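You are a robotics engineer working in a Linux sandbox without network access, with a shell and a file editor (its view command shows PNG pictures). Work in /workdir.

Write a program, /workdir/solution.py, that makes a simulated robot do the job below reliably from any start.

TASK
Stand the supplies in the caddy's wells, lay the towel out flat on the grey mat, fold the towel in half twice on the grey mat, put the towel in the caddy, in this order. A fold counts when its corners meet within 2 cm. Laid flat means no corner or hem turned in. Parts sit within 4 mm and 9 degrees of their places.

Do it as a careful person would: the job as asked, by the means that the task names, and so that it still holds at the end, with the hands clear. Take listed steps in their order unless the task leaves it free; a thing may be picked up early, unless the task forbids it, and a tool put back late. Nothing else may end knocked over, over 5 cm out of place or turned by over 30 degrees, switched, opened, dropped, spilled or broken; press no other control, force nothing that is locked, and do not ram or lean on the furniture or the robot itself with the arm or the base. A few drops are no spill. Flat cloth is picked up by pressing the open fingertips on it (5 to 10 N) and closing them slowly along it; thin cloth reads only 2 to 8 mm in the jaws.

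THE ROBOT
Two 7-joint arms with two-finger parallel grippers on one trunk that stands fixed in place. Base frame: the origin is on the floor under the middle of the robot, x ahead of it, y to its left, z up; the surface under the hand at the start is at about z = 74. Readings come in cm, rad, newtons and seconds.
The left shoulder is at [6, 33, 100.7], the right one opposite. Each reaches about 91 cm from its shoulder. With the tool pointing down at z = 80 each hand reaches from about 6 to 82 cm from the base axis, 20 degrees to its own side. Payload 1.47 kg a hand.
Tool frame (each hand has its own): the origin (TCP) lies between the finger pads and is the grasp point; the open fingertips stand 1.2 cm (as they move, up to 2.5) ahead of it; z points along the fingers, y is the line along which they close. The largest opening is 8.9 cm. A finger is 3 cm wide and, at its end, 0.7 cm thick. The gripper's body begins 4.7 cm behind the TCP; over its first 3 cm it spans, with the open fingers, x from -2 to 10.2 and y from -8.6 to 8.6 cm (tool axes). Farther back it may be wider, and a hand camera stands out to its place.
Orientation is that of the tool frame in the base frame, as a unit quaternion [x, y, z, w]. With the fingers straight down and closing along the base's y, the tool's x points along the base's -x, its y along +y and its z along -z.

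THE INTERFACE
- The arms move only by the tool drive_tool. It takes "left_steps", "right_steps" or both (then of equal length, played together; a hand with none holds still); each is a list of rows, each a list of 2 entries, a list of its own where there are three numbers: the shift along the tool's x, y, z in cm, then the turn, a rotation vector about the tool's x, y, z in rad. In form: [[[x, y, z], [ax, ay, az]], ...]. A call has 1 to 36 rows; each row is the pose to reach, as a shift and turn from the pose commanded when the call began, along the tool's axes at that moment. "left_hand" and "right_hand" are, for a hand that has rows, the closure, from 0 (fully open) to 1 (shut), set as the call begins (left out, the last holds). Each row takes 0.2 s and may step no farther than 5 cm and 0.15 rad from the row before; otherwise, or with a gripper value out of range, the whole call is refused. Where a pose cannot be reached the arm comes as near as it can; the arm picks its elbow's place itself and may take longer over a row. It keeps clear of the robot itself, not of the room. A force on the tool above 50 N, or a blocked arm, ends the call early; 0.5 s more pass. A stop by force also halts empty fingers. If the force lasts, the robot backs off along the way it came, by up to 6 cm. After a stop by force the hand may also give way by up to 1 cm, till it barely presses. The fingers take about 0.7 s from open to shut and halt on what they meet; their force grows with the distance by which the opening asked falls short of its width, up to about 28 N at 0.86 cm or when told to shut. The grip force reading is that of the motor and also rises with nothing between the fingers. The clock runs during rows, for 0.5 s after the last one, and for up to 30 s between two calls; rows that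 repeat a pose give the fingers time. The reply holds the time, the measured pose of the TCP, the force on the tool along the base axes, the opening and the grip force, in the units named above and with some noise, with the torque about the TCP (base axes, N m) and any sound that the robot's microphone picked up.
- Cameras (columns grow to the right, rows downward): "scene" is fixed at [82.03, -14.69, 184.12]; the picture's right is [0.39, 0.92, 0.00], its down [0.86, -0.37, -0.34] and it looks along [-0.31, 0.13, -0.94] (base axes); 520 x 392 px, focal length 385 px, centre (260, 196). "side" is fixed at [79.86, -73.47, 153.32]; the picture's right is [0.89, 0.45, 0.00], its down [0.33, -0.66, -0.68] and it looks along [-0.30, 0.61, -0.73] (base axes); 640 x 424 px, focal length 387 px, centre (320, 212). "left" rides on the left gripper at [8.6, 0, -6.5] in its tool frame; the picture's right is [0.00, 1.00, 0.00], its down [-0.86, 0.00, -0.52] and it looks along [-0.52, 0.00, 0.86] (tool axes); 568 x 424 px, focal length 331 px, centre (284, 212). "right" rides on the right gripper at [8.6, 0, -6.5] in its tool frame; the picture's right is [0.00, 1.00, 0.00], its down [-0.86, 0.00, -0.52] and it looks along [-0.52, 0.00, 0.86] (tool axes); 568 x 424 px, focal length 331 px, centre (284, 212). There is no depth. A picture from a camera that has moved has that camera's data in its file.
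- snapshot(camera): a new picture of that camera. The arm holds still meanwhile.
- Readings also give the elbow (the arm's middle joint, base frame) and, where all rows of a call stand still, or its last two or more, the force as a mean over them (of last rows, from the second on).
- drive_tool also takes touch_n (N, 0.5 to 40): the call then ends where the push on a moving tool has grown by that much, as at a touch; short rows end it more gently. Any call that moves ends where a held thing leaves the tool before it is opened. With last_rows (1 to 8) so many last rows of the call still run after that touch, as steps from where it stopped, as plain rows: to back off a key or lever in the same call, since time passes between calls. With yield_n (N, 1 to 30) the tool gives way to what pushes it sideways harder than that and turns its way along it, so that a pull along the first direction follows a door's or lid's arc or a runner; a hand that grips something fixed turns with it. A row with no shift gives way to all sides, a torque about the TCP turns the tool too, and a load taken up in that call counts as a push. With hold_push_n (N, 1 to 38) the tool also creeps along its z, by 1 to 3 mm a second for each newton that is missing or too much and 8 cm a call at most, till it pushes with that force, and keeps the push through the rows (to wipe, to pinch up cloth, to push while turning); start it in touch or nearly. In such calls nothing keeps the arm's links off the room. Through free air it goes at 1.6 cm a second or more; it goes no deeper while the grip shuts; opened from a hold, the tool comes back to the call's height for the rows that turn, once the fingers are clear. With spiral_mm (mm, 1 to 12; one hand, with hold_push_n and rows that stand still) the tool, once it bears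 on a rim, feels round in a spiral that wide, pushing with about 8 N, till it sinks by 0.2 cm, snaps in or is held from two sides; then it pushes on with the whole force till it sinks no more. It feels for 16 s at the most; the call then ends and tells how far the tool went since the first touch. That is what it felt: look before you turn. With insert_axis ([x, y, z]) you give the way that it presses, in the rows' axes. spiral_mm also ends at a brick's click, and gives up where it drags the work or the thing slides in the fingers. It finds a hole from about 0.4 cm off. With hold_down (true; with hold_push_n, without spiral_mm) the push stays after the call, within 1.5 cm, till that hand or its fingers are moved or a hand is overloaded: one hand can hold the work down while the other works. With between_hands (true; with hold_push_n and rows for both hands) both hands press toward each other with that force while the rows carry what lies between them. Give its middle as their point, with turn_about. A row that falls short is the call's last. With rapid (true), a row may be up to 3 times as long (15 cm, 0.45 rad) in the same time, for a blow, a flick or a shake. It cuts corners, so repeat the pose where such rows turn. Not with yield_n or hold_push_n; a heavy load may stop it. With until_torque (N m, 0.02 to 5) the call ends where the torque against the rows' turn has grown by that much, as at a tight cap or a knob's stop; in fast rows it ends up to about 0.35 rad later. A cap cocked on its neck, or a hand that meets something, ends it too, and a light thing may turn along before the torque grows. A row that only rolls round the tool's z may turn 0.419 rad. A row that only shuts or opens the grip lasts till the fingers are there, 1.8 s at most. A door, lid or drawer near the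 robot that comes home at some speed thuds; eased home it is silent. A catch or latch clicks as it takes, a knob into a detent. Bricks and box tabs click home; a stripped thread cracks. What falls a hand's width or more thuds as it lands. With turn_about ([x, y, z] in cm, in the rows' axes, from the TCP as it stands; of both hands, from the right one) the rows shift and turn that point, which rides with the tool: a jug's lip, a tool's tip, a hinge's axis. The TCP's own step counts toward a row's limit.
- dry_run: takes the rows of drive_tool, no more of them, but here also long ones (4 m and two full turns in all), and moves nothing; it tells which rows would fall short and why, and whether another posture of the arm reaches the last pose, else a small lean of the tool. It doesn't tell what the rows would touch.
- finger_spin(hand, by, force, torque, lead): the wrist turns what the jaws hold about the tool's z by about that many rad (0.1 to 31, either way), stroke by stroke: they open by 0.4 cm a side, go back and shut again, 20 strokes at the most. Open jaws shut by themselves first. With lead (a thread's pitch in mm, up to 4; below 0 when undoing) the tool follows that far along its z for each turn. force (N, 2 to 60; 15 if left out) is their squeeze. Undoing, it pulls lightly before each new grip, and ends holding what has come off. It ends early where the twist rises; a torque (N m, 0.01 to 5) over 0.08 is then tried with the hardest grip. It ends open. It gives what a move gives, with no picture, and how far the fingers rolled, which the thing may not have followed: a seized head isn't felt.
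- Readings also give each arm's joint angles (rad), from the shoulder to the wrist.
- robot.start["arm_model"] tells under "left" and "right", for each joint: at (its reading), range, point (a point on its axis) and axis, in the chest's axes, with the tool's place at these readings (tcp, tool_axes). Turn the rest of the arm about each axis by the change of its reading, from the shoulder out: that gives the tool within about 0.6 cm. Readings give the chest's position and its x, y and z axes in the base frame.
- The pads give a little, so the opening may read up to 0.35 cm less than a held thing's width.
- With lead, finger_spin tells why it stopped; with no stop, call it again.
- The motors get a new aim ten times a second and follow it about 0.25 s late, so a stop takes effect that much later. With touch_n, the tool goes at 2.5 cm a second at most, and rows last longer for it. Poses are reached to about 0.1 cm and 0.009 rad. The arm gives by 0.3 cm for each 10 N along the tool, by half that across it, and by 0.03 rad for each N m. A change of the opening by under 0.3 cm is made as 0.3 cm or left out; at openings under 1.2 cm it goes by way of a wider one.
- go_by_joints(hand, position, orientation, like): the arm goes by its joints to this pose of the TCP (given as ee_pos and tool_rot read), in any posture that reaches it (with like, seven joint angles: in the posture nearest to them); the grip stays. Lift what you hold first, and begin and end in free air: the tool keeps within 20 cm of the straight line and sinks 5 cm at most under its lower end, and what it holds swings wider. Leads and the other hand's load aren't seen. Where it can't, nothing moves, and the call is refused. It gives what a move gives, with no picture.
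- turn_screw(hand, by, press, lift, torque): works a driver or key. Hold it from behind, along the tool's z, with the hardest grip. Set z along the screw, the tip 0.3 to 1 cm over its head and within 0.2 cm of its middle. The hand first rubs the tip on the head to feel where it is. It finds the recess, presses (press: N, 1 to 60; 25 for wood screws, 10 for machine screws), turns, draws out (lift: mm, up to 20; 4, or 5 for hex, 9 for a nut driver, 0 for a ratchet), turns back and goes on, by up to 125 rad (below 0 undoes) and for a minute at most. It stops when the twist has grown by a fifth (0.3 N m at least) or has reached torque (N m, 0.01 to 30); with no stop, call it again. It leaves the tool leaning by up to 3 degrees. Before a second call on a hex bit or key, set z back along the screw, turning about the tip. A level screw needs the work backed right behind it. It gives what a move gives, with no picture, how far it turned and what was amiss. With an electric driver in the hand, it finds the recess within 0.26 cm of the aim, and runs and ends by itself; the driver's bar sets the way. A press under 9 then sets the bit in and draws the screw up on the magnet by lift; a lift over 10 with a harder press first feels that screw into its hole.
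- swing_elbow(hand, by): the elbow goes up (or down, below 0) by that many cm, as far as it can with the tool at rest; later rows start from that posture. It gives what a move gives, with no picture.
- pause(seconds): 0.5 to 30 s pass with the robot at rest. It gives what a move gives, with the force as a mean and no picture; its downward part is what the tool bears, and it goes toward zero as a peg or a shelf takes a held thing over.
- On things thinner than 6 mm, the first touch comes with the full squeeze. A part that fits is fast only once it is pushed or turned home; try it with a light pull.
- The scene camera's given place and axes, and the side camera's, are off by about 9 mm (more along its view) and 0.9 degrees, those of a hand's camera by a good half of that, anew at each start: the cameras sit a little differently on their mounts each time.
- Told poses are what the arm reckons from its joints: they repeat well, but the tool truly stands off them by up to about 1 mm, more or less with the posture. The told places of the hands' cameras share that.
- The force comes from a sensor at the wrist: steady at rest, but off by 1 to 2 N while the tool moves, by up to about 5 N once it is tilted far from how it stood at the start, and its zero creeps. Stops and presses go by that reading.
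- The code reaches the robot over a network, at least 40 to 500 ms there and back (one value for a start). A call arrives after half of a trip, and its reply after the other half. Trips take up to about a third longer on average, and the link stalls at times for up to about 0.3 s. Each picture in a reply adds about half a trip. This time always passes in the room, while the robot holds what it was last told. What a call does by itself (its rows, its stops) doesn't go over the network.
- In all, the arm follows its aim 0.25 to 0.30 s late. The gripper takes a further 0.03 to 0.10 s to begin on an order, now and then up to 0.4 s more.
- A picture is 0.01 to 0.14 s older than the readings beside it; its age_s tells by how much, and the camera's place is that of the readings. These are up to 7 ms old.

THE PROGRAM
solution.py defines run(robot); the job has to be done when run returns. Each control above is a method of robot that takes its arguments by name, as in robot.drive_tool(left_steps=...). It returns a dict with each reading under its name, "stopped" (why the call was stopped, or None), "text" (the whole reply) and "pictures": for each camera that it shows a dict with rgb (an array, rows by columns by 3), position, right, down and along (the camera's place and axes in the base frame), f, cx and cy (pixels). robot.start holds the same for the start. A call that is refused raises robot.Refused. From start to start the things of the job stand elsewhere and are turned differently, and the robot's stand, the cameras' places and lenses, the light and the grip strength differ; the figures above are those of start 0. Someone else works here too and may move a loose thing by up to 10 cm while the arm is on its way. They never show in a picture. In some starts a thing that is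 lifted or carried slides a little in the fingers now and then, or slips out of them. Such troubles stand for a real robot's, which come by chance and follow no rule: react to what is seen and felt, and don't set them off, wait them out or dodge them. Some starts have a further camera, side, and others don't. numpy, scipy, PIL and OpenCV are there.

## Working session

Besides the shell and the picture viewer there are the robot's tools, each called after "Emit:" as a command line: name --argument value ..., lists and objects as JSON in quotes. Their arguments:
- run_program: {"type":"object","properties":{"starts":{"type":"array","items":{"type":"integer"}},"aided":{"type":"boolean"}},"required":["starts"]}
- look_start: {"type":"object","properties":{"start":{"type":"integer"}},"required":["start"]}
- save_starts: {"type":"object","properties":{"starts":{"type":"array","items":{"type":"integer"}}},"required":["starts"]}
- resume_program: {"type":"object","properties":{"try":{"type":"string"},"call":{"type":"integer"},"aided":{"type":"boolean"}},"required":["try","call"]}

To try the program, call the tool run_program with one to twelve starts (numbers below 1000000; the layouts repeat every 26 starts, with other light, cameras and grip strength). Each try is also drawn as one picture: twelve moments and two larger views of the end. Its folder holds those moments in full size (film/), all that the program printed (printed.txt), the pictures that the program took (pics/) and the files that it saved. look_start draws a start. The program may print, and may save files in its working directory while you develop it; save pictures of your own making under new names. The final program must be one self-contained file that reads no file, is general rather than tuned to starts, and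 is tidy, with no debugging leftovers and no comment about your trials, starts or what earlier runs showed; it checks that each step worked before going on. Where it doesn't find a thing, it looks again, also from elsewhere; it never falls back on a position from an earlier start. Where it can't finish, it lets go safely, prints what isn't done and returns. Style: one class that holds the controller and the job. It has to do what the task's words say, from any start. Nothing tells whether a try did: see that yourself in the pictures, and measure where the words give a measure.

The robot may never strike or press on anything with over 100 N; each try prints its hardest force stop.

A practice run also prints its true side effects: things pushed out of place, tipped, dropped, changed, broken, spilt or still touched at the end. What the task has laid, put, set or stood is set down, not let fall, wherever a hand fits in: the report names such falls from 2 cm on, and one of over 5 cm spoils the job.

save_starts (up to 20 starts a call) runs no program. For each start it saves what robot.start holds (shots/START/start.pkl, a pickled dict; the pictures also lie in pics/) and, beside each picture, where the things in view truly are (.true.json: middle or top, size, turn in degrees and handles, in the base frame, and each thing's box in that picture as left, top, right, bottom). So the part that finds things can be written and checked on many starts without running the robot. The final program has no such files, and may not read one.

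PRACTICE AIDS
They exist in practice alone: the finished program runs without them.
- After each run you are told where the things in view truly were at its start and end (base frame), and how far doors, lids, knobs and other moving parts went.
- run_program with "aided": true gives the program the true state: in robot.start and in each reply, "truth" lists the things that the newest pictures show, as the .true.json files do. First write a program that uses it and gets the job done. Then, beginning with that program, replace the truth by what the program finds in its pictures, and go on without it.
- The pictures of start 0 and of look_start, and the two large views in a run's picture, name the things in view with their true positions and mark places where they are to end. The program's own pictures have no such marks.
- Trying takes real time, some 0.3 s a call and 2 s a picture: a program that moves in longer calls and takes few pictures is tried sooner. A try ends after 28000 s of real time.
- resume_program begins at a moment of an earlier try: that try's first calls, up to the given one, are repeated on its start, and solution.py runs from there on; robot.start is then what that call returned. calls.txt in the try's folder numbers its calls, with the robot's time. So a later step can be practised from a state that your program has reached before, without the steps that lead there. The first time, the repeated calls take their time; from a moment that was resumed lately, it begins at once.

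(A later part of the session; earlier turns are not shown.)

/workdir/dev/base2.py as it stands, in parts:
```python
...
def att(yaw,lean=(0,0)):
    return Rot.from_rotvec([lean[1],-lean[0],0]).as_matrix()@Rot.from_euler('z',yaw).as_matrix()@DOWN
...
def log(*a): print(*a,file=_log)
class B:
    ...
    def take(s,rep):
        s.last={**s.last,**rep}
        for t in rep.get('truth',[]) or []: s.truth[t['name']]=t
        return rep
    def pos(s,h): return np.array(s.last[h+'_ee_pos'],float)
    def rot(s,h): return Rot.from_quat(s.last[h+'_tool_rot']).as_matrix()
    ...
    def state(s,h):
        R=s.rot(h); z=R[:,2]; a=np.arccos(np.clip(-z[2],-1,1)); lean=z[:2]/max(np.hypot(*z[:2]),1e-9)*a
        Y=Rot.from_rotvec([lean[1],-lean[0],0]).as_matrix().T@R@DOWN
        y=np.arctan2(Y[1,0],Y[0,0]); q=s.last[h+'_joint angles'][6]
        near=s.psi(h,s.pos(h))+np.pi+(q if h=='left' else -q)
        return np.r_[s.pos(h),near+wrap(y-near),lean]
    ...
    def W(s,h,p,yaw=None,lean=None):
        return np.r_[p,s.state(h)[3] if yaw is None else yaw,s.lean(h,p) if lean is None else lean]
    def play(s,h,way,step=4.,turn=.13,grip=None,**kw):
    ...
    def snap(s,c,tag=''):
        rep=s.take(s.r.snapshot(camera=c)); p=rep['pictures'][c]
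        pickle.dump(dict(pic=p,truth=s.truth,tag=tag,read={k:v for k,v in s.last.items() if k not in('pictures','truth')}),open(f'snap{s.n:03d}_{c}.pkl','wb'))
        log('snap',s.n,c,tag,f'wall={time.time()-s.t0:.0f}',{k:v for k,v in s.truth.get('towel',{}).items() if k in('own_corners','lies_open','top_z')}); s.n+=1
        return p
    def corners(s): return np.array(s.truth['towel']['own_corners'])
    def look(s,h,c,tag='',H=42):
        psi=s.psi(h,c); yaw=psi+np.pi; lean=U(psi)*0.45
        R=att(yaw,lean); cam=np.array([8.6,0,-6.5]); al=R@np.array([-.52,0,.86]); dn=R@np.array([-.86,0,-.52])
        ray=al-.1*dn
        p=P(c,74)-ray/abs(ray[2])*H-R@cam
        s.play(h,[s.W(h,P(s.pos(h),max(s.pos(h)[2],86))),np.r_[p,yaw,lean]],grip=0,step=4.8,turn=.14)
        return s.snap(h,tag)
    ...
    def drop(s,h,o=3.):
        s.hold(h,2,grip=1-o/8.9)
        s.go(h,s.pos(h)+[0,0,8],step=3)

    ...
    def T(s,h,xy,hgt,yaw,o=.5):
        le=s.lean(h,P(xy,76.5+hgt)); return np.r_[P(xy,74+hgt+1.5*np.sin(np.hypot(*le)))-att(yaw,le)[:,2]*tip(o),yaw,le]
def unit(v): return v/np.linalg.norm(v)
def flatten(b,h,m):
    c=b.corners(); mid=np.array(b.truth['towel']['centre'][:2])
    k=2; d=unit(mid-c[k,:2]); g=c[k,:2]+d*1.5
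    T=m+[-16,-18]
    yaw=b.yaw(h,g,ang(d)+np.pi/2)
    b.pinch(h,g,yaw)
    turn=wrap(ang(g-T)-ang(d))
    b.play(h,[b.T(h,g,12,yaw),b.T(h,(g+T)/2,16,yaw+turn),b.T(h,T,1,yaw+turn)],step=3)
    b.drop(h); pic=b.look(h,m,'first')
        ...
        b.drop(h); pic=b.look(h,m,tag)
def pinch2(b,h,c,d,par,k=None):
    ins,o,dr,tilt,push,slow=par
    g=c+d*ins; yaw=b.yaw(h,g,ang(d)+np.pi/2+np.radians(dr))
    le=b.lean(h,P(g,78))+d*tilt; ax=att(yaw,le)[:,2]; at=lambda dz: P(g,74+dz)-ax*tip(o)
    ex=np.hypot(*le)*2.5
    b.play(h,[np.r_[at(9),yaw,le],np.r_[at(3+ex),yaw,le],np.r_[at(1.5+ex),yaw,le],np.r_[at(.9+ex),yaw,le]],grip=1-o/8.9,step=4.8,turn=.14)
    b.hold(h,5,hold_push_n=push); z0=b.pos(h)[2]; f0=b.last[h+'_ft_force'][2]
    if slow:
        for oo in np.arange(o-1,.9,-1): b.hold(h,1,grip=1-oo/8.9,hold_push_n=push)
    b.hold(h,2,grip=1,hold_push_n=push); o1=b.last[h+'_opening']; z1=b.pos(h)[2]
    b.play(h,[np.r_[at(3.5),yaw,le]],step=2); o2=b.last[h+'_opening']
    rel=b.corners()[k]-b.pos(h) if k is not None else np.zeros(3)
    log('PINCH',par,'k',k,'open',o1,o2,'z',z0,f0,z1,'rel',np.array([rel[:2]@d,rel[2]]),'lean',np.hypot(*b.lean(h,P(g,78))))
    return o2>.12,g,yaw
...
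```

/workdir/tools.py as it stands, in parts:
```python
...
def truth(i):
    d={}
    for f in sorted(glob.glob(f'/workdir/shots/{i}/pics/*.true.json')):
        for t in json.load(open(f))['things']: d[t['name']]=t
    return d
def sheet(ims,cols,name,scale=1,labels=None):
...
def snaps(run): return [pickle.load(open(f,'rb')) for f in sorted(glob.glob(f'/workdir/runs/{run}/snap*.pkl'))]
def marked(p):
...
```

View /workdir/v/a.png

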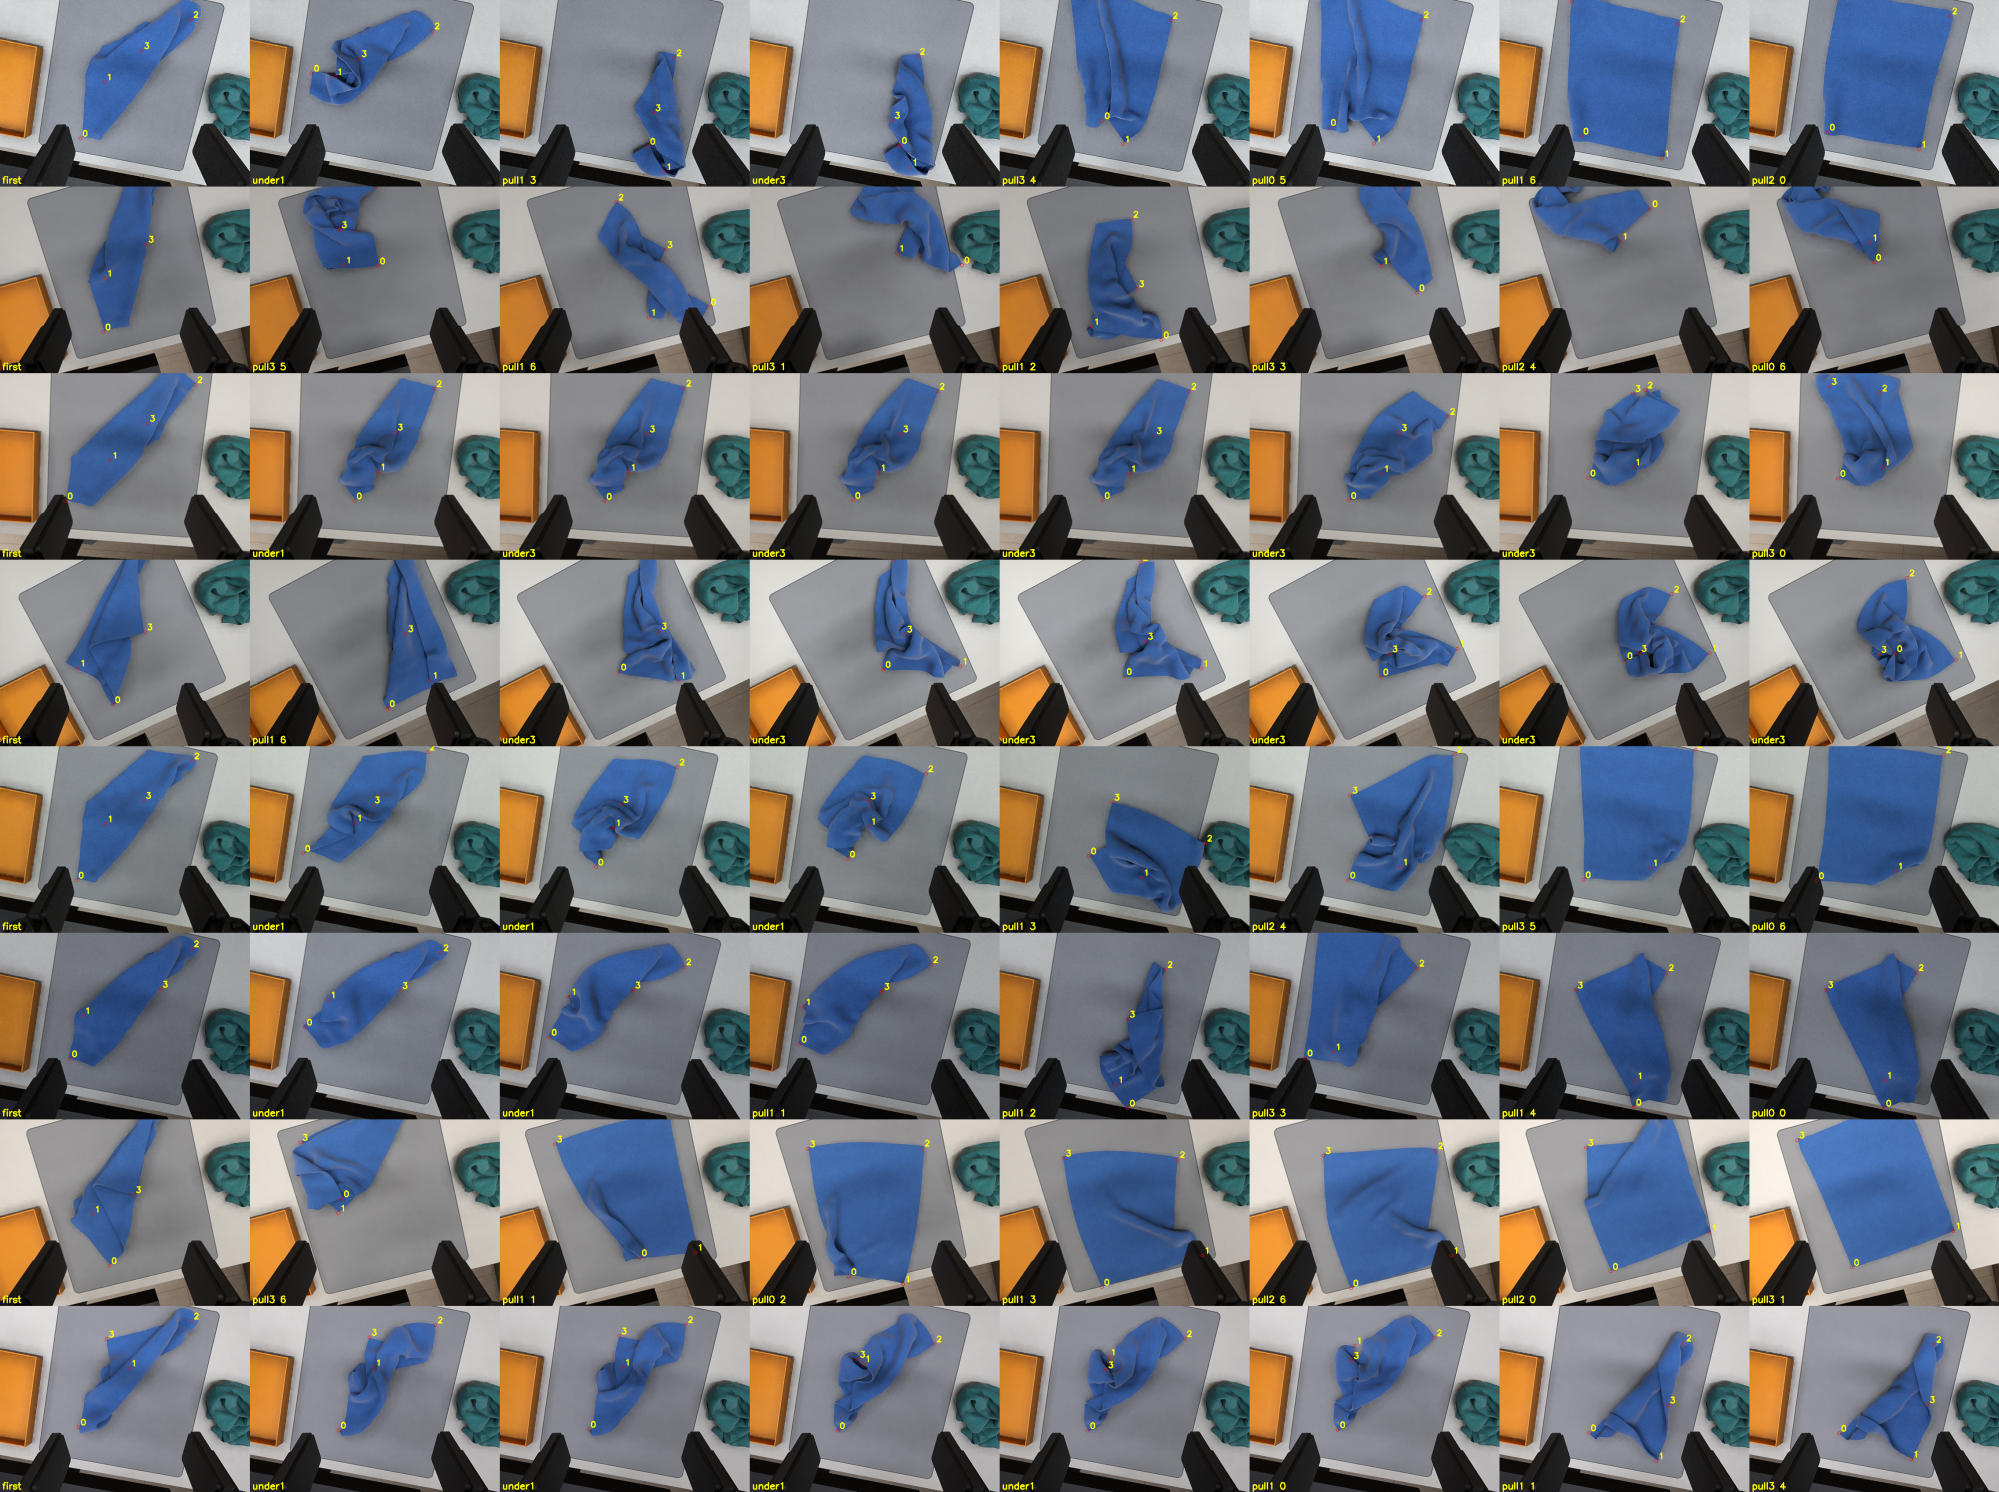

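```bash
cd /workdir; python3 - <<'E'
s=open('dev/base2.py').read()
s=s[:s.index('def flatten(')]+s[s.index('def pinch2'):s.index('PARS=')]
s+='''
def duo(b,way,step=4.,turn=.13,grip=None,**kw):
    H=('left','right'); a=np.array([b.state(h) for h in H]); poses=[]
    for w in way:
        w=np.array(w); d=w-a; n=max(1,int(np.ceil(max(np.linalg.norm(d[:,:3],axis=1).max()/step,np.linalg.norm(d[:,3:],axis=1).max()/turn))))
        poses+=[a+d*k/n for k in range(1,n+1)]; a=w
    while poses:
        part,poses=poses[:36],poses[36:]; k={}
        for i,h in enumerate(H):
            p0,R0=b.pos(h),b.rot(h)
            k[h+'_steps']=[[(R0.T@(q[i,:3]-p0)).tolist(),Rot.from_matrix(R0.T@att(q[i,3],q[i,4:])).as_rotvec().tolist()] for q in part]
            if grip is not None: k[h+'_hand']=grip
        rep=b.take(b.r.drive_tool(**k,**kw))
        e=np.array([b.state(h) for h in H])-part[-1]
        log('duo',len(part),rep['t'],'err',np.linalg.norm(e[:,:3],axis=1),'gap',np.linalg.norm(b.pos('left')-b.pos('right')).round(1),'F',rep['left_ft_force'],rep['right_ft_force'],rep['left_opening'],rep['right_opening'],rep['stopped'])
        if rep['stopped'] or np.abs(e[:,:3]).max()>1: break
def corner(b,h,k,d):
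    for par in [(1.,4,0,.1,7,0),(1.5,5,0,.1,7,0),(2.,4,0,0,7,0)]:
        ok,g,yaw=pinch2(b,h,b.corners()[k,:2],d,par,k)
        if ok: break
    return g,yaw
def twohand(b,m):
    c=b.corners()[:,:2]; mid=np.array(b.truth['towel']['centre'][:2])
    g,yr=corner(b,'right',2,unit(mid-c[2]))
    g2=g+[-4,-12]
    b.play('right',[b.T('right',g,8,yr),b.T('right',g2,10,yr)],step=3)
    b.snap('scene')
    c=b.corners()[:,:2]; mid=np.array(b.truth['towel']['centre'][:2])
    g,yl=corner(b,'left',1,unit(mid-c[1]))
    b.snap('scene')
    yl=b.yaw('left',m+[0,20],0); yr=b.yaw('right',m+[0,-20],0)
    def at(x,hgt,w,y=m[1]): return [b.T('left',[x,y+w/2],hgt,yl),b.T('right',[x,y-w/2],hgt,yr)]
    b.play('left',[b.T('left',g,15,b.state('left')[3])])
    duo(b,[at(60,38,30,(g[1]+g2[1])/2),at(m[0]+20,38,33)])
    for w in (35,36,37,38,39):
        duo(b,[at(m[0]+20,38,w)]*3)
        if abs(b.last['left_ft_force'][1]-b.last['right_ft_force'][1])>3: break
    b.snap('side'); b.snap('scene'); w-=.5
    duo(b,[at(m[0]+22,33,w),at(m[0]+14,24,w),at(m[0]-4,8,w),at(m[0]-14,2,w),at(m[0]-14,1,w)],step=3)
    b.snap('side')
    duo(b,[at(m[0]-14,1,w)]*2,grip=.7); duo(b,[at(m[0]-14,10,w)])
    b.play('left',[b.W('left',[35,35,105])])
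    b.look('right',m,'laid')
def midfold(b,h,a0,a1,b0,b1,hgt,par,over=0.,k=None):
    A=(a0+a1)/2; Bm=(b0+b1)/2; d=unit(Bm-A); L=np.linalg.norm(Bm-A)
    ok,g,yaw=pinch2(b,h,A,d,par,k)
    E=Bm+d*over; way=[]
    for t in np.linspace(0,1,9)[1:]:
        way.append(b.T(h,A+(E-A)*(1-np.cos(np.pi*t))/2,hgt*np.sin(np.pi*t)+1.2,yaw))
    b.play(h,way[:4],step=3); b.snap('side','mid'); b.play(h,way[4:],step=3); b.snap('side','end'); b.snap(h,'end')
    b.drop(h)
'''
open('dev/base3.py','w').write(s)
E
cat dev/base3.py > solution.py; cat >> solution.py <<'E'
def run(robot):
    b=B(robot); m=np.array(b.truth['grey mat']['top'][:2]); h='right'
    v={37.96:0,35.41:1,41.57:2,38.61:3,36.29:4,42.13:5}[robot.start['left_ee_pos'][0]]
    twohand(b,m); c=b.corners()[:,:2]; print('flat',b.truth['towel']['lies_open'],b.corners().ravel())
    if v<4:
        hg=[5,10,15,10][v]; par=(1.,4,0,.1,7,0) if v<3 else (2.5,4,0,0,7,0)
        midfold(b,h,c[2],c[3],c[1],c[0],hg,par)
    elif v==4:
        midfold(b,h,c[3],c[0],c[2],c[1],8,(1.,4,0,.1,7,0))
    else:
        for k,j in ((2,1),(3,0)):
            cc=b.corners()[:,:2]; d=unit(cc.mean(0)-cc[k]) if k==2 else unit(unit(cc[0]-cc[3])+unit(cc[2]-cc[3]))
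            g,yaw=corner(b,h,k,d); E=cc[j]
            b.play(h,[b.T(h,g+(E-g)*(1-np.cos(np.pi*t))/2,10*np.sin(np.pi*t)+1.2,yaw) for t in np.linspace(0,1,9)[1:]],step=3)
            b.snap('side','end'); b.drop(h)
            if k==2: b.look(h,m,'half')
    b.look(h,m,'fold1'); print('fold1',b.corners().ravel())
E
```

```text
(no output)
```

Emit:
run_program --starts '[0,3,7,9,10,11]' --aided true

```text
start 0: the program ran to its end; ended at 64 s after 36 calls; force stops 0; side effects: none; picture: runs/010_start0/film.png
truly, at the start (base frame, cm): receiver battery middle [64.0, 25.1, 76.8], turned 75.0 degrees; shaft oiler middle [28.4, 35.4, 78.1], turned 17.0 degrees; spares case middle [64.1, 32.2, 76.3], turned 20.0 degrees; grease pot middle [38.4, 31.7, 76.3], turned -125.0 degrees; cell tester middle [39.4, 38.0, 77.2], turned 135.0 degrees; towel middle [72.2, 8.9, 76.3], its own corners [[72.8, 16.6, 74.3], [65.0, 8.6, 74.4], [67.0, -4.0, 74.5], [77.6, 17.6, 76.1]], 23% lying open; grey mat top [49.0, -24.2, 74.0], turned 90.0 degrees; caddy top [39.5, 10.4, 74.4], turned 90.0 degrees; pond caddy middle [39.5, 13.8, 75.5], turned -90.0 degrees; knurled nut middle [33.5, 51.0, 74.9], turned -90.0 degrees; scrap tray middle [50.5, 51.0, 75.5], turned -90.0 degrees; chipped propeller middle [33.5, 58.0, 75.3], turned -90.0 degrees
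truly, at the end (base frame, cm): receiver battery middle [64.0, 25.1, 76.8], turned 75.0 degrees; shaft oiler middle [28.4, 35.4, 78.1], turned 17.0 degrees; spares case middle [64.1, 32.2, 76.3], turned 20.0 degrees; grease pot middle [38.4, 31.7, 76.3], turned -125.0 degrees; cell tester middle [39.4, 38.0, 77.2], turned 135.0 degrees; towel middle [46.8, -13.3, 75.0], its own corners [[56.9, -1.4, 74.4], [45.7, -7.7, 74.3], [50.5, -18.4, 75.5], [62.6, -5.3, 74.3]], 41% lying open; grey mat top [49.0, -24.2, 74.0], turned 90.0 degrees; caddy top [39.5, 10.4, 74.4], turned 90.0 degrees; knurled nut middle [33.5, 51.0, 74.9], turned -90.0 degrees; pond caddy middle [39.5, 13.8, 75.5], turned -90.0 degrees; scrap tray middle [50.5, 51.0, 75.5], turned -90.0 degrees; chipped propeller middle [33.5, 58.0, 75.3], turned -90.0 degrees; knurled nut middle [33.5, 65.0, 74.9], turned -90.0 degrees; teal t-shirt middle [47.6, -58.3, 76.6], its own corners (two of the hem, then the upper outer ends) [[42.4, -68.5, 74.2], [40.8, -51.2, 74.7], [46.5, -54.2, 74.1], [47.2, -62.8, 74.1]], the middle of its top edge [48.9, -51.3, 75.1], 22% lying open
flat 0.77 [ 55.8  -0.1  74.3  45.2  -7.6  74.3  35.6 -43.8  74.3  61.3 -38.9  74.3]
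fold1 [ 56.9  -1.4  74.4  45.7  -7.7  74.3  50.5 -18.4  75.5  62.6  -5.3  74.3]

start 3: the program ran to its end; ended at 69 s after 39 calls; force stops 0; side effects: none; picture: runs/010_start3/film.png
truly, at the start (base frame, cm): receiver battery middle [68.0, 26.0, 76.8], turned 37.0 degrees; shaft oiler middle [28.8, 32.8, 78.1], turned -5.0 degrees; spares case middle [60.2, 26.7, 76.3], turned 13.0 degrees; grease pot middle [34.9, 33.8, 76.3], turned 33.0 degrees; cell tester middle [55.5, 31.6, 77.2], turned -177.0 degrees; towel middle [73.0, 11.2, 76.3], its own corners [[76.7, 17.7, 74.3], [66.3, 13.9, 74.4], [63.4, 1.2, 74.5], [81.3, 17.3, 76.4]], 23% lying open; grey mat top [49.0, -24.2, 74.0], turned 90.0 degrees; caddy top [39.5, 10.4, 74.4], turned 90.0 degrees; pond caddy middle [39.5, 13.8, 75.5], turned -90.0 degrees; knurled nut middle [33.5, 51.0, 74.9], turned -90.0 degrees; scrap tray middle [50.5, 51.0, 75.5], turned -90.0 degrees
truly, at the end (base frame, cm): receiver battery middle [68.0, 26.0, 76.8], turned 37.0 degrees; shaft oiler middle [28.8, 32.8, 78.1], turned -5.0 degrees; spares case middle [60.2, 26.7, 76.3], turned 13.0 degrees; grease pot middle [34.9, 33.8, 76.3], turned 33.0 degrees; cell tester middle [55.5, 31.6, 77.2], turned -177.0 degrees; towel middle [45.2, -16.5, 75.3], its own corners [[45.0, -4.2, 74.8], [56.8, -13.4, 74.3], [55.3, -23.4, 74.3], [58.3, -14.4, 74.7]], 35% lying open; grey mat top [49.0, -24.2, 74.0], turned 90.0 degrees; caddy top [39.5, 10.4, 74.4], turned 90.0 degrees; knurled nut middle [33.5, 51.0, 74.9], turned -90.0 degrees; pond caddy middle [39.5, 13.8, 75.5], turned -90.0 degrees; scrap tray middle [50.5, 51.0, 75.5], turned -90.0 degrees; chipped propeller middle [33.5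, 58.0, 75.3], turned -90.0 degrees; knurled nut middle [33.5, 65.0, 74.9], turned -90.0 degrees; teal t-shirt middle [47.6, -58.2, 76.6], its own corners (two of the hem, then the upper outer ends) [[42.5, -68.5, 74.2], [40.8, -51.2, 74.7], [46.5, -54.1, 74.1], [47.2, -62.8, 74.1]], the middle of its top edge [48.9, -51.3, 75.1], 22% lying open
flat 0.53 [ 45.   -4.   74.8  56.7 -13.3  74.3  34.7 -45.5  74.5  55.4 -33.8  74.3]
fold1 [ 45.   -4.2  74.8  56.8 -13.4  74.3  55.3 -23.4  74.3  58.3 -14.4  74.7]

start 7: the program ran to its end; ended at 59 s after 36 calls; force stops 0; side effects: none; picture: runs/010_start7/film.png
truly, at the start (base frame, cm): receiver battery middle [57.0, 22.2, 76.8], turned -72.0 degrees; shaft oiler middle [34.0, 35.7, 78.1], turned -135.0 degrees; spares case middle [58.0, 32.8, 76.3], turned 22.0 degrees; grease pot middle [43.8, 34.8, 76.3], turned -130.0 degrees; cell tester middle [67.5, 32.3, 77.2], turned -138.0 degrees; towel middle [63.7, 4.8, 76.4], its own corners [[64.8, 12.0, 74.3], [56.4, 5.0, 74.4], [58.0, -8.3, 74.3], [69.1, 13.3, 77.1]], 24% lying open; grey mat top [49.0, -24.2, 74.0], turned 90.0 degrees; caddy top [39.5, 10.4, 74.4], turned 90.0 degrees; pond caddy middle [39.5, 13.8, 75.5], turned -90.0 degrees; knurled nut middle [33.5, 51.0, 74.9], turned -90.0 degrees; scrap tray middle [50.5, 51.0, 75.5], turned -90.0 degrees; chipped propeller middle [33.5, 58.0, 75.3], turned -90.0 degrees
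truly, at the end (base frame, cm): receiver battery middle [57.0, 22.2, 76.8], turned -72.0 degrees; shaft oiler middle [34.0, 35.7, 78.1], turned -135.0 degrees; spares case middle [58.0, 32.8, 76.3], turned 22.0 degrees; grease pot middle [43.8, 34.8, 76.3], turned -130.0 degrees; cell tester middle [67.5, 32.3, 77.2], turned -138.0 degrees; towel middle [43.9, -13.5, 75.4], its own corners [[54.7, -7.7, 74.3], [44.4, -7.1, 74.3], [49.2, -19.9, 76.3], [51.4, -9.5, 75.6]], 34% lying open; grey mat top [49.0, -24.2, 74.0], turned 90.0 degrees; caddy top [39.5, 10.4, 74.4], turned 90.0 degrees; knurled nut middle [33.5, 51.0, 74.9], turned -90.0 degrees; pond caddy middle [39.5, 13.8, 75.5], turned -90.0 degrees; scrap tray middle [50.5, 51.0, 75.5], turned -90.0 degrees; chipped propeller middle [33.5, 58.0, 75.3], turned -90.0 degrees; knurled nut middle [33.5, 65.0, 74.9], turned -90.0 degrees; teal t-shirt middle [47.6, -58.2, 76.6], its own corners (two of the hem, then the upper outer ends) [[42.5, -68.5, 74.2], [40.8, -51.2, 74.7], [46.5, -54.1, 74.1], [47.2, -62.8, 74.1]], the middle of its top edge [48.9, -51.3, 75.1], 22% lying open
flat 0.64 [ 54.   -5.5  74.7  44.4  -7.2  74.3  34.6 -40.   74.3  59.3 -34.   74.3]
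fold1 [ 54.7  -7.7  74.3  44.4  -7.1  74.3  49.2 -19.9  76.3  51.4  -9.5  75.6]

start 9: the program ran to its end; ended at 70 s after 36 calls; force stops 0; side effects: none; picture: runs/010_start9/film.png
truly, at the start (base frame, cm): receiver battery middle [52.9, 34.2, 76.8], turned 76.0 degrees; shaft oiler middle [32.2, 34.0, 78.1], turned -173.0 degrees; spares case middle [65.9, 34.5, 76.3], turned 146.0 degrees; grease pot middle [43.2, 35.3, 76.3], turned -96.0 degrees; cell tester middle [65.8, 25.4, 77.2], turned -43.0 degrees; towel middle [63.2, 8.2, 76.3], its own corners [[65.1, 15.5, 74.3], [56.0, 9.0, 74.4], [57.0, -4.5, 74.4], [69.4, 16.1, 76.4]], 23% lying open; grey mat top [49.0, -24.2, 74.0], turned 90.0 degrees; caddy top [39.5, 10.4, 74.4], turned 90.0 degrees; pond caddy middle [39.5, 13.8, 75.5], turned -90.0 degrees; knurled nut middle [33.5, 51.0, 74.9], turned -90.0 degrees; scrap tray middle [50.5, 51.0, 75.5], turned -90.0 degrees
truly, at the end (base frame, cm): receiver battery middle [52.9, 34.2, 76.8], turned 76.0 degrees; shaft oiler middle [32.2, 34.0, 78.1], turned -173.0 degrees; spares case middle [65.9, 34.5, 76.3], turned 146.0 degrees; grease pot middle [43.2, 35.3, 76.3], turned -96.0 degrees; cell tester middle [65.8, 25.4, 77.2], turned -43.0 degrees; towel middle [46.3, -14.2, 75.2], its own corners [[55.6, -4.5, 74.3], [47.2, -8.7, 74.2], [52.5, -19.6, 75.7], [49.3, -16.0, 75.9]], 35% lying open; grey mat top [49.0, -24.2, 74.0], turned 90.0 degrees; caddy top [39.5, 10.4, 74.4], turned 90.0 degrees; knurled nut middle [33.5, 51.0, 74.9], turned -90.0 degrees; pond caddy middle [39.5, 13.8, 75.5], turned -90.0 degrees; scrap tray middle [50.5, 51.0, 75.5], turned -90.0 degrees; chipped propeller middle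 [33.5, 58.0, 75.3], turned -90.0 degrees; knurled nut middle [33.5, 65.0, 74.9], turned -90.0 degrees; teal t-shirt middle [47.6, -58.2, 76.6], its own corners (two of the hem, then the upper outer ends) [[42.5, -68.5, 74.2], [40.8, -51.2, 74.7], [46.5, -54.1, 74.1], [47.2, -62.8, 74.1]], the middle of its top edge [48.9, -51.3, 75.1], 22% lying open
flat 0.69 [ 54.6  -4.2  74.3  47.   -8.6  74.3  35.2 -43.7  74.4  60.3 -36.6  74.3]
fold1 [ 55.6  -4.5  74.3  47.2  -8.7  74.2  52.5 -19.6  75.7  49.3 -16.   75.9]

start 10: the program ran to its end; ended at 77 s after 38 calls; force stops 0; side effects: none; picture: runs/010_start10/film.png
truly, at the start (base frame, cm): receiver battery middle [35.4, 32.8, 76.8], turned -148.0 degrees; shaft oiler middle [25.8, 31.6, 78.1], turned -174.0 degrees; spares case middle [45.1, 36.0, 76.3], turned 6.0 degrees; grease pot middle [74.2, 25.5, 76.3], turned 61.0 degrees; cell tester middle [62.0, 33.9, 77.2], turned 144.0 degrees; towel middle [66.1, 9.0, 76.3], its own corners [[70.4, 15.5, 74.3], [59.7, 12.0, 74.4], [56.1, -0.6, 74.4], [73.6, 14.8, 77.0]], 23% lying open; grey mat top [49.0, -24.2, 74.0], turned 90.0 degrees; caddy top [39.5, 10.4, 74.4], turned 90.0 degrees; pond caddy middle [39.5, 13.8, 75.5], turned -90.0 degrees; knurled nut middle [33.5, 51.0, 74.9], turned -90.0 degrees; scrap tray middle [50.5, 51.0, 75.5], turned -90.0 degrees
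truly, at the end (base frame, cm): receiver battery middle [35.4, 32.8, 76.8], turned -148.0 degrees; shaft oiler middle [25.8, 31.6, 78.1], turned -174.0 degrees; spares case middle [45.1, 36.0, 76.3], turned 6.0 degrees; grease pot middle [74.2, 25.5, 76.3], turned 61.0 degrees; cell tester middle [62.0, 33.9, 77.2], turned 144.0 degrees; towel middle [44.2, -25.0, 75.4], its own corners [[55.6, -12.9, 74.3], [49.6, -29.2, 75.5], [39.1, -44.4, 74.5], [56.0, -30.0, 77.3]], 36% lying open; grey mat top [49.0, -24.2, 74.0], turned 90.0 degrees; caddy top [39.5, 10.4, 74.4], turned 90.0 degrees; knurled nut middle [33.5, 51.0, 74.9], turned -90.0 degrees; pond caddy middle [39.5, 13.8, 75.5], turned -90.0 degrees; scrap tray middle [50.5, 51.0, 75.5], turned -90.0 degrees; chipped propeller middle [33.5, 58.0, 75.3], turned -90.0 degrees; knurled nut middle [33.5, 65.0, 74.9], turned -90.0 degrees; teal t-shirt middle [47.6, -58.3, 76.6], its own corners (two of the hem, then the upper outer ends) [[42.4, -68.5, 74.2], [40.8, -51.2, 74.7], [46.5, -54.2, 74.1], [47.2, -62.8, 74.1]], the middle of its top edge [48.9, -51.3, 75.1], 22% lying open
flat 0.55 [ 45.1  -2.3  74.3  54.2 -13.9  74.3  35.1 -45.8  74.5  57.1 -29.7  74.3]
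fold1 [ 55.6 -12.9  74.3  49.6 -29.2  75.5  39.1 -44.4  74.5  56.  -30.   77.3]

start 11: the program ran to its end; ended at 82 s after 43 calls; force stops 0; side effects: none; picture: runs/010_start11/film.png
truly, at the start (base frame, cm): receiver battery middle [28.7, 32.4, 76.8], turned -151.0 degrees; shaft oiler middle [44.0, 32.4, 78.1], turned -6.0 degrees; spares case middle [51.1, 34.5, 76.3], turned 65.0 degrees; grease pot middle [57.3, 28.2, 76.3], turned 110.0 degrees; cell tester middle [73.2, 22.6, 77.2], turned -67.0 degrees; towel middle [64.8, 9.7, 76.3], its own corners [[63.2, 17.3, 74.3], [57.4, 7.7, 74.4], [63.5, -4.5, 74.4], [69.1, 20.0, 76.6]], 23% lying open; grey mat top [49.0, -24.2, 74.0], turned 90.0 degrees; caddy top [39.5, 10.4, 74.4], turned 90.0 degrees; pond caddy middle [39.5, 13.8, 75.5], turned -90.0 degrees; knurled nut middle [33.5, 51.0, 74.9], turned -90.0 degrees; scrap tray middle [50.5, 51.0, 75.5], turned -90.0 degrees; chipped propeller middle [33.5, 58.0, 75.3], turned -90.0 degrees
truly, at the end (base frame, cm): receiver battery middle [28.7, 32.4, 76.8], turned -151.0 degrees; shaft oiler middle [44.0, 32.4, 78.1], turned -6.0 degrees; spares case middle [51.1, 34.5, 76.3], turned 65.0 degrees; grease pot middle [57.3, 28.2, 76.3], turned 110.0 degrees; cell tester middle [73.2, 22.6, 77.2], turned -67.0 degrees; towel middle [44.2, -12.2, 75.2], its own corners [[54.1, -0.4, 74.3], [44.3, -7.7, 74.3], [46.0, -5.9, 75.7], [53.4, -0.4, 76.4]], 35% lying open; grey mat top [49.0, -24.2, 74.0], turned 90.0 degrees; caddy top [39.0, 10.6, 74.4], turned 89.0 degrees; knurled nut middle [33.5, 51.0, 74.9], turned -90.0 degrees; pond caddy middle [39.0, 14.0, 75.5], turned -91.0 degrees; scrap tray middle [50.5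, 51.0, 75.5], turned -90.0 degrees; chipped propeller middle [33.5, 58.0, 75.3], turned -90.0 degrees; knurled nut middle [33.5, 65.0, 74.9], turned -90.0 degrees; teal t-shirt middle [47.6, -58.3, 76.6], its own corners (two of the hem, then the upper outer ends) [[42.4, -68.5, 74.2], [40.8, -51.2, 74.7], [46.5, -54.2, 74.1], [47.2, -62.8, 74.1]], the middle of its top edge [48.9, -51.3, 75.1], 22% lying open
flat 0.71 [ 53.8  -1.2  74.3  44.5  -7.7  74.3  35.7 -42.8  74.4  61.  -36.1  74.3]
fold1 [54.1 -0.4 74.3 44.3 -7.7 74.3 46.  -5.9 75.7 53.4 -0.4 76.4]
```

```bash
cd /workdir; grep -h PINCH runs/010*/log.txt | cut -c7- | sed 's/lean 0.0$//' | cut -c1-100; grep duo runs/010_start0/log.txt | cut -c1-130; python3 -c "
from tools import *
ims=[]
for r in [0,3,7,9,10,11]:
    S=[marked(p) for p in snaps(f'010_start{r}')]; S=S[2:3]+S[4:]; ims+=(S+[S[0]*0]*7)[:7]
sheet(ims,7,'v/a.png',scale=.45)"
```

```text
(1.0, 4, 0, 0.1, 7, 0) k 2 open 0.35 0.35 z 76.73 4.8 76.9 rel [ 0.08 -2.48] 
(1.0, 4, 0, 0.1, 7, 0) k 1 open 0.64 0.4 z 77.22 5.4 77.48 rel [-2.17 -4.76] 
(1.0, 4, 0, 0.1, 7, 0) k None open 0.29 0.29 z 76.58 9.1 76.71 rel [0. 0.] 
(1.0, 4, 0, 0.1, 7, 0) k 2 open 0.45 0.38 z 76.63 5.1 76.88 rel [-0.   -1.45] 
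(1.0, 4, 0, 0.1, 7, 0) k 1 open 0.53 0.45 z 77.66 5.8 77.81 rel [-1.96 -5.14] 
(1.0, 4, 0, 0.1, 7, 0) k None open 0.59 0.35 z 76.9 7.3 77.01 rel [0. 0.] 
(1.0, 4, 0, 0.1, 7, 0) k 2 open 0.53 0.43 z 76.76 5.9 77.09 rel [ 0.01 -1.35] 
(1.0, 4, 0, 0.1, 7, 0) k 1 open 0.53 0.48 z 77.21 5.5 77.41 rel [-2.22 -4.77] 
(1.0, 4, 0, 0.1, 7, 0) k 2 open 0.53 0.43 z 76.72 6.2 77.06 rel [ 0.13 -2.02] 
(1.0, 4, 0, 0.1, 7, 0) k 3 open 0.43 0.32 z 76.71 8.0 76.75 rel [ 0.09 -1.14] 
(1.0, 4, 0, 0.1, 7, 0) k 2 open 0.45 0.39 z 76.7 5.1 76.89 rel [ 0.11 -2.17] 
(1.0, 4, 0, 0.1, 7, 0) k 1 open 0.27 0.27 z 77.59 5.8 77.67 rel [-1.61 -4.95] 
(1.0, 4, 0, 0.1, 7, 0) k None open 0.24 0.24 z 76.61 10.5 76.74 rel [0. 0.] 
(1.0, 4, 0, 0.1, 7, 0) k 2 open 0.36 0.28 z 76.65 8.2 76.82 rel [ 0.24 -2.31] 
(1.0, 4, 0, 0.1, 7, 0) k 1 open 0.84 0.72 z 77.26 5.3 77.41 rel [-2.25 -4.92] 
(1.0, 4, 0, 0.1, 7, 0) k None open 0.36 0.32 z 76.6 9.7 76.74 rel [0. 0.] 
(1.0, 4, 0, 0.1, 7, 0) k 2 open 0.41 0.41 z 76.77 5.5 76.91 rel [ 0.14 -2.4 ] 
(1.0, 4, 0, 0.1, 7, 0) k 1 open 0.27 0.27 z 77.27 4.8 77.39 rel [-1.83 -4.93] 
(2.5, 4, 0, 0, 7, 0) k None open 0.68 0.51 z 76.7 6.9 76.82 rel [0. 0.] 
duo 14 30.3 err [0.04 0.07] gap 33.7 F [0.0, -0.8, -0.8] [0.2, 0.6, -0.5] 0.24 0.33 None
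duo 3 31.6 err [0.09 0.12] gap 35.5 F [0.5, -2.2, -0.5] [0.1, 2.6, -0.5] 0.24 0.35 None
duo 20 36.6 err [0.21 0.23] gap 34.9 F [-0.2, -2.5, 0.6] [0.0, 3.0, 0.7] 0.24 0.35 None
duo 2 38.7 err [0.08 0.13] gap 34.6 F [-0.1, 0.3, 0.2] [0.2, 0.3, -0.1] 2.64 2.64 None
duo 3 40.2 err [0.13 0.1 ] gap 34.6 F [-0.3, 0.1, -0.1] [0.1, 0.2, -0.3] 2.64 2.64 None
```

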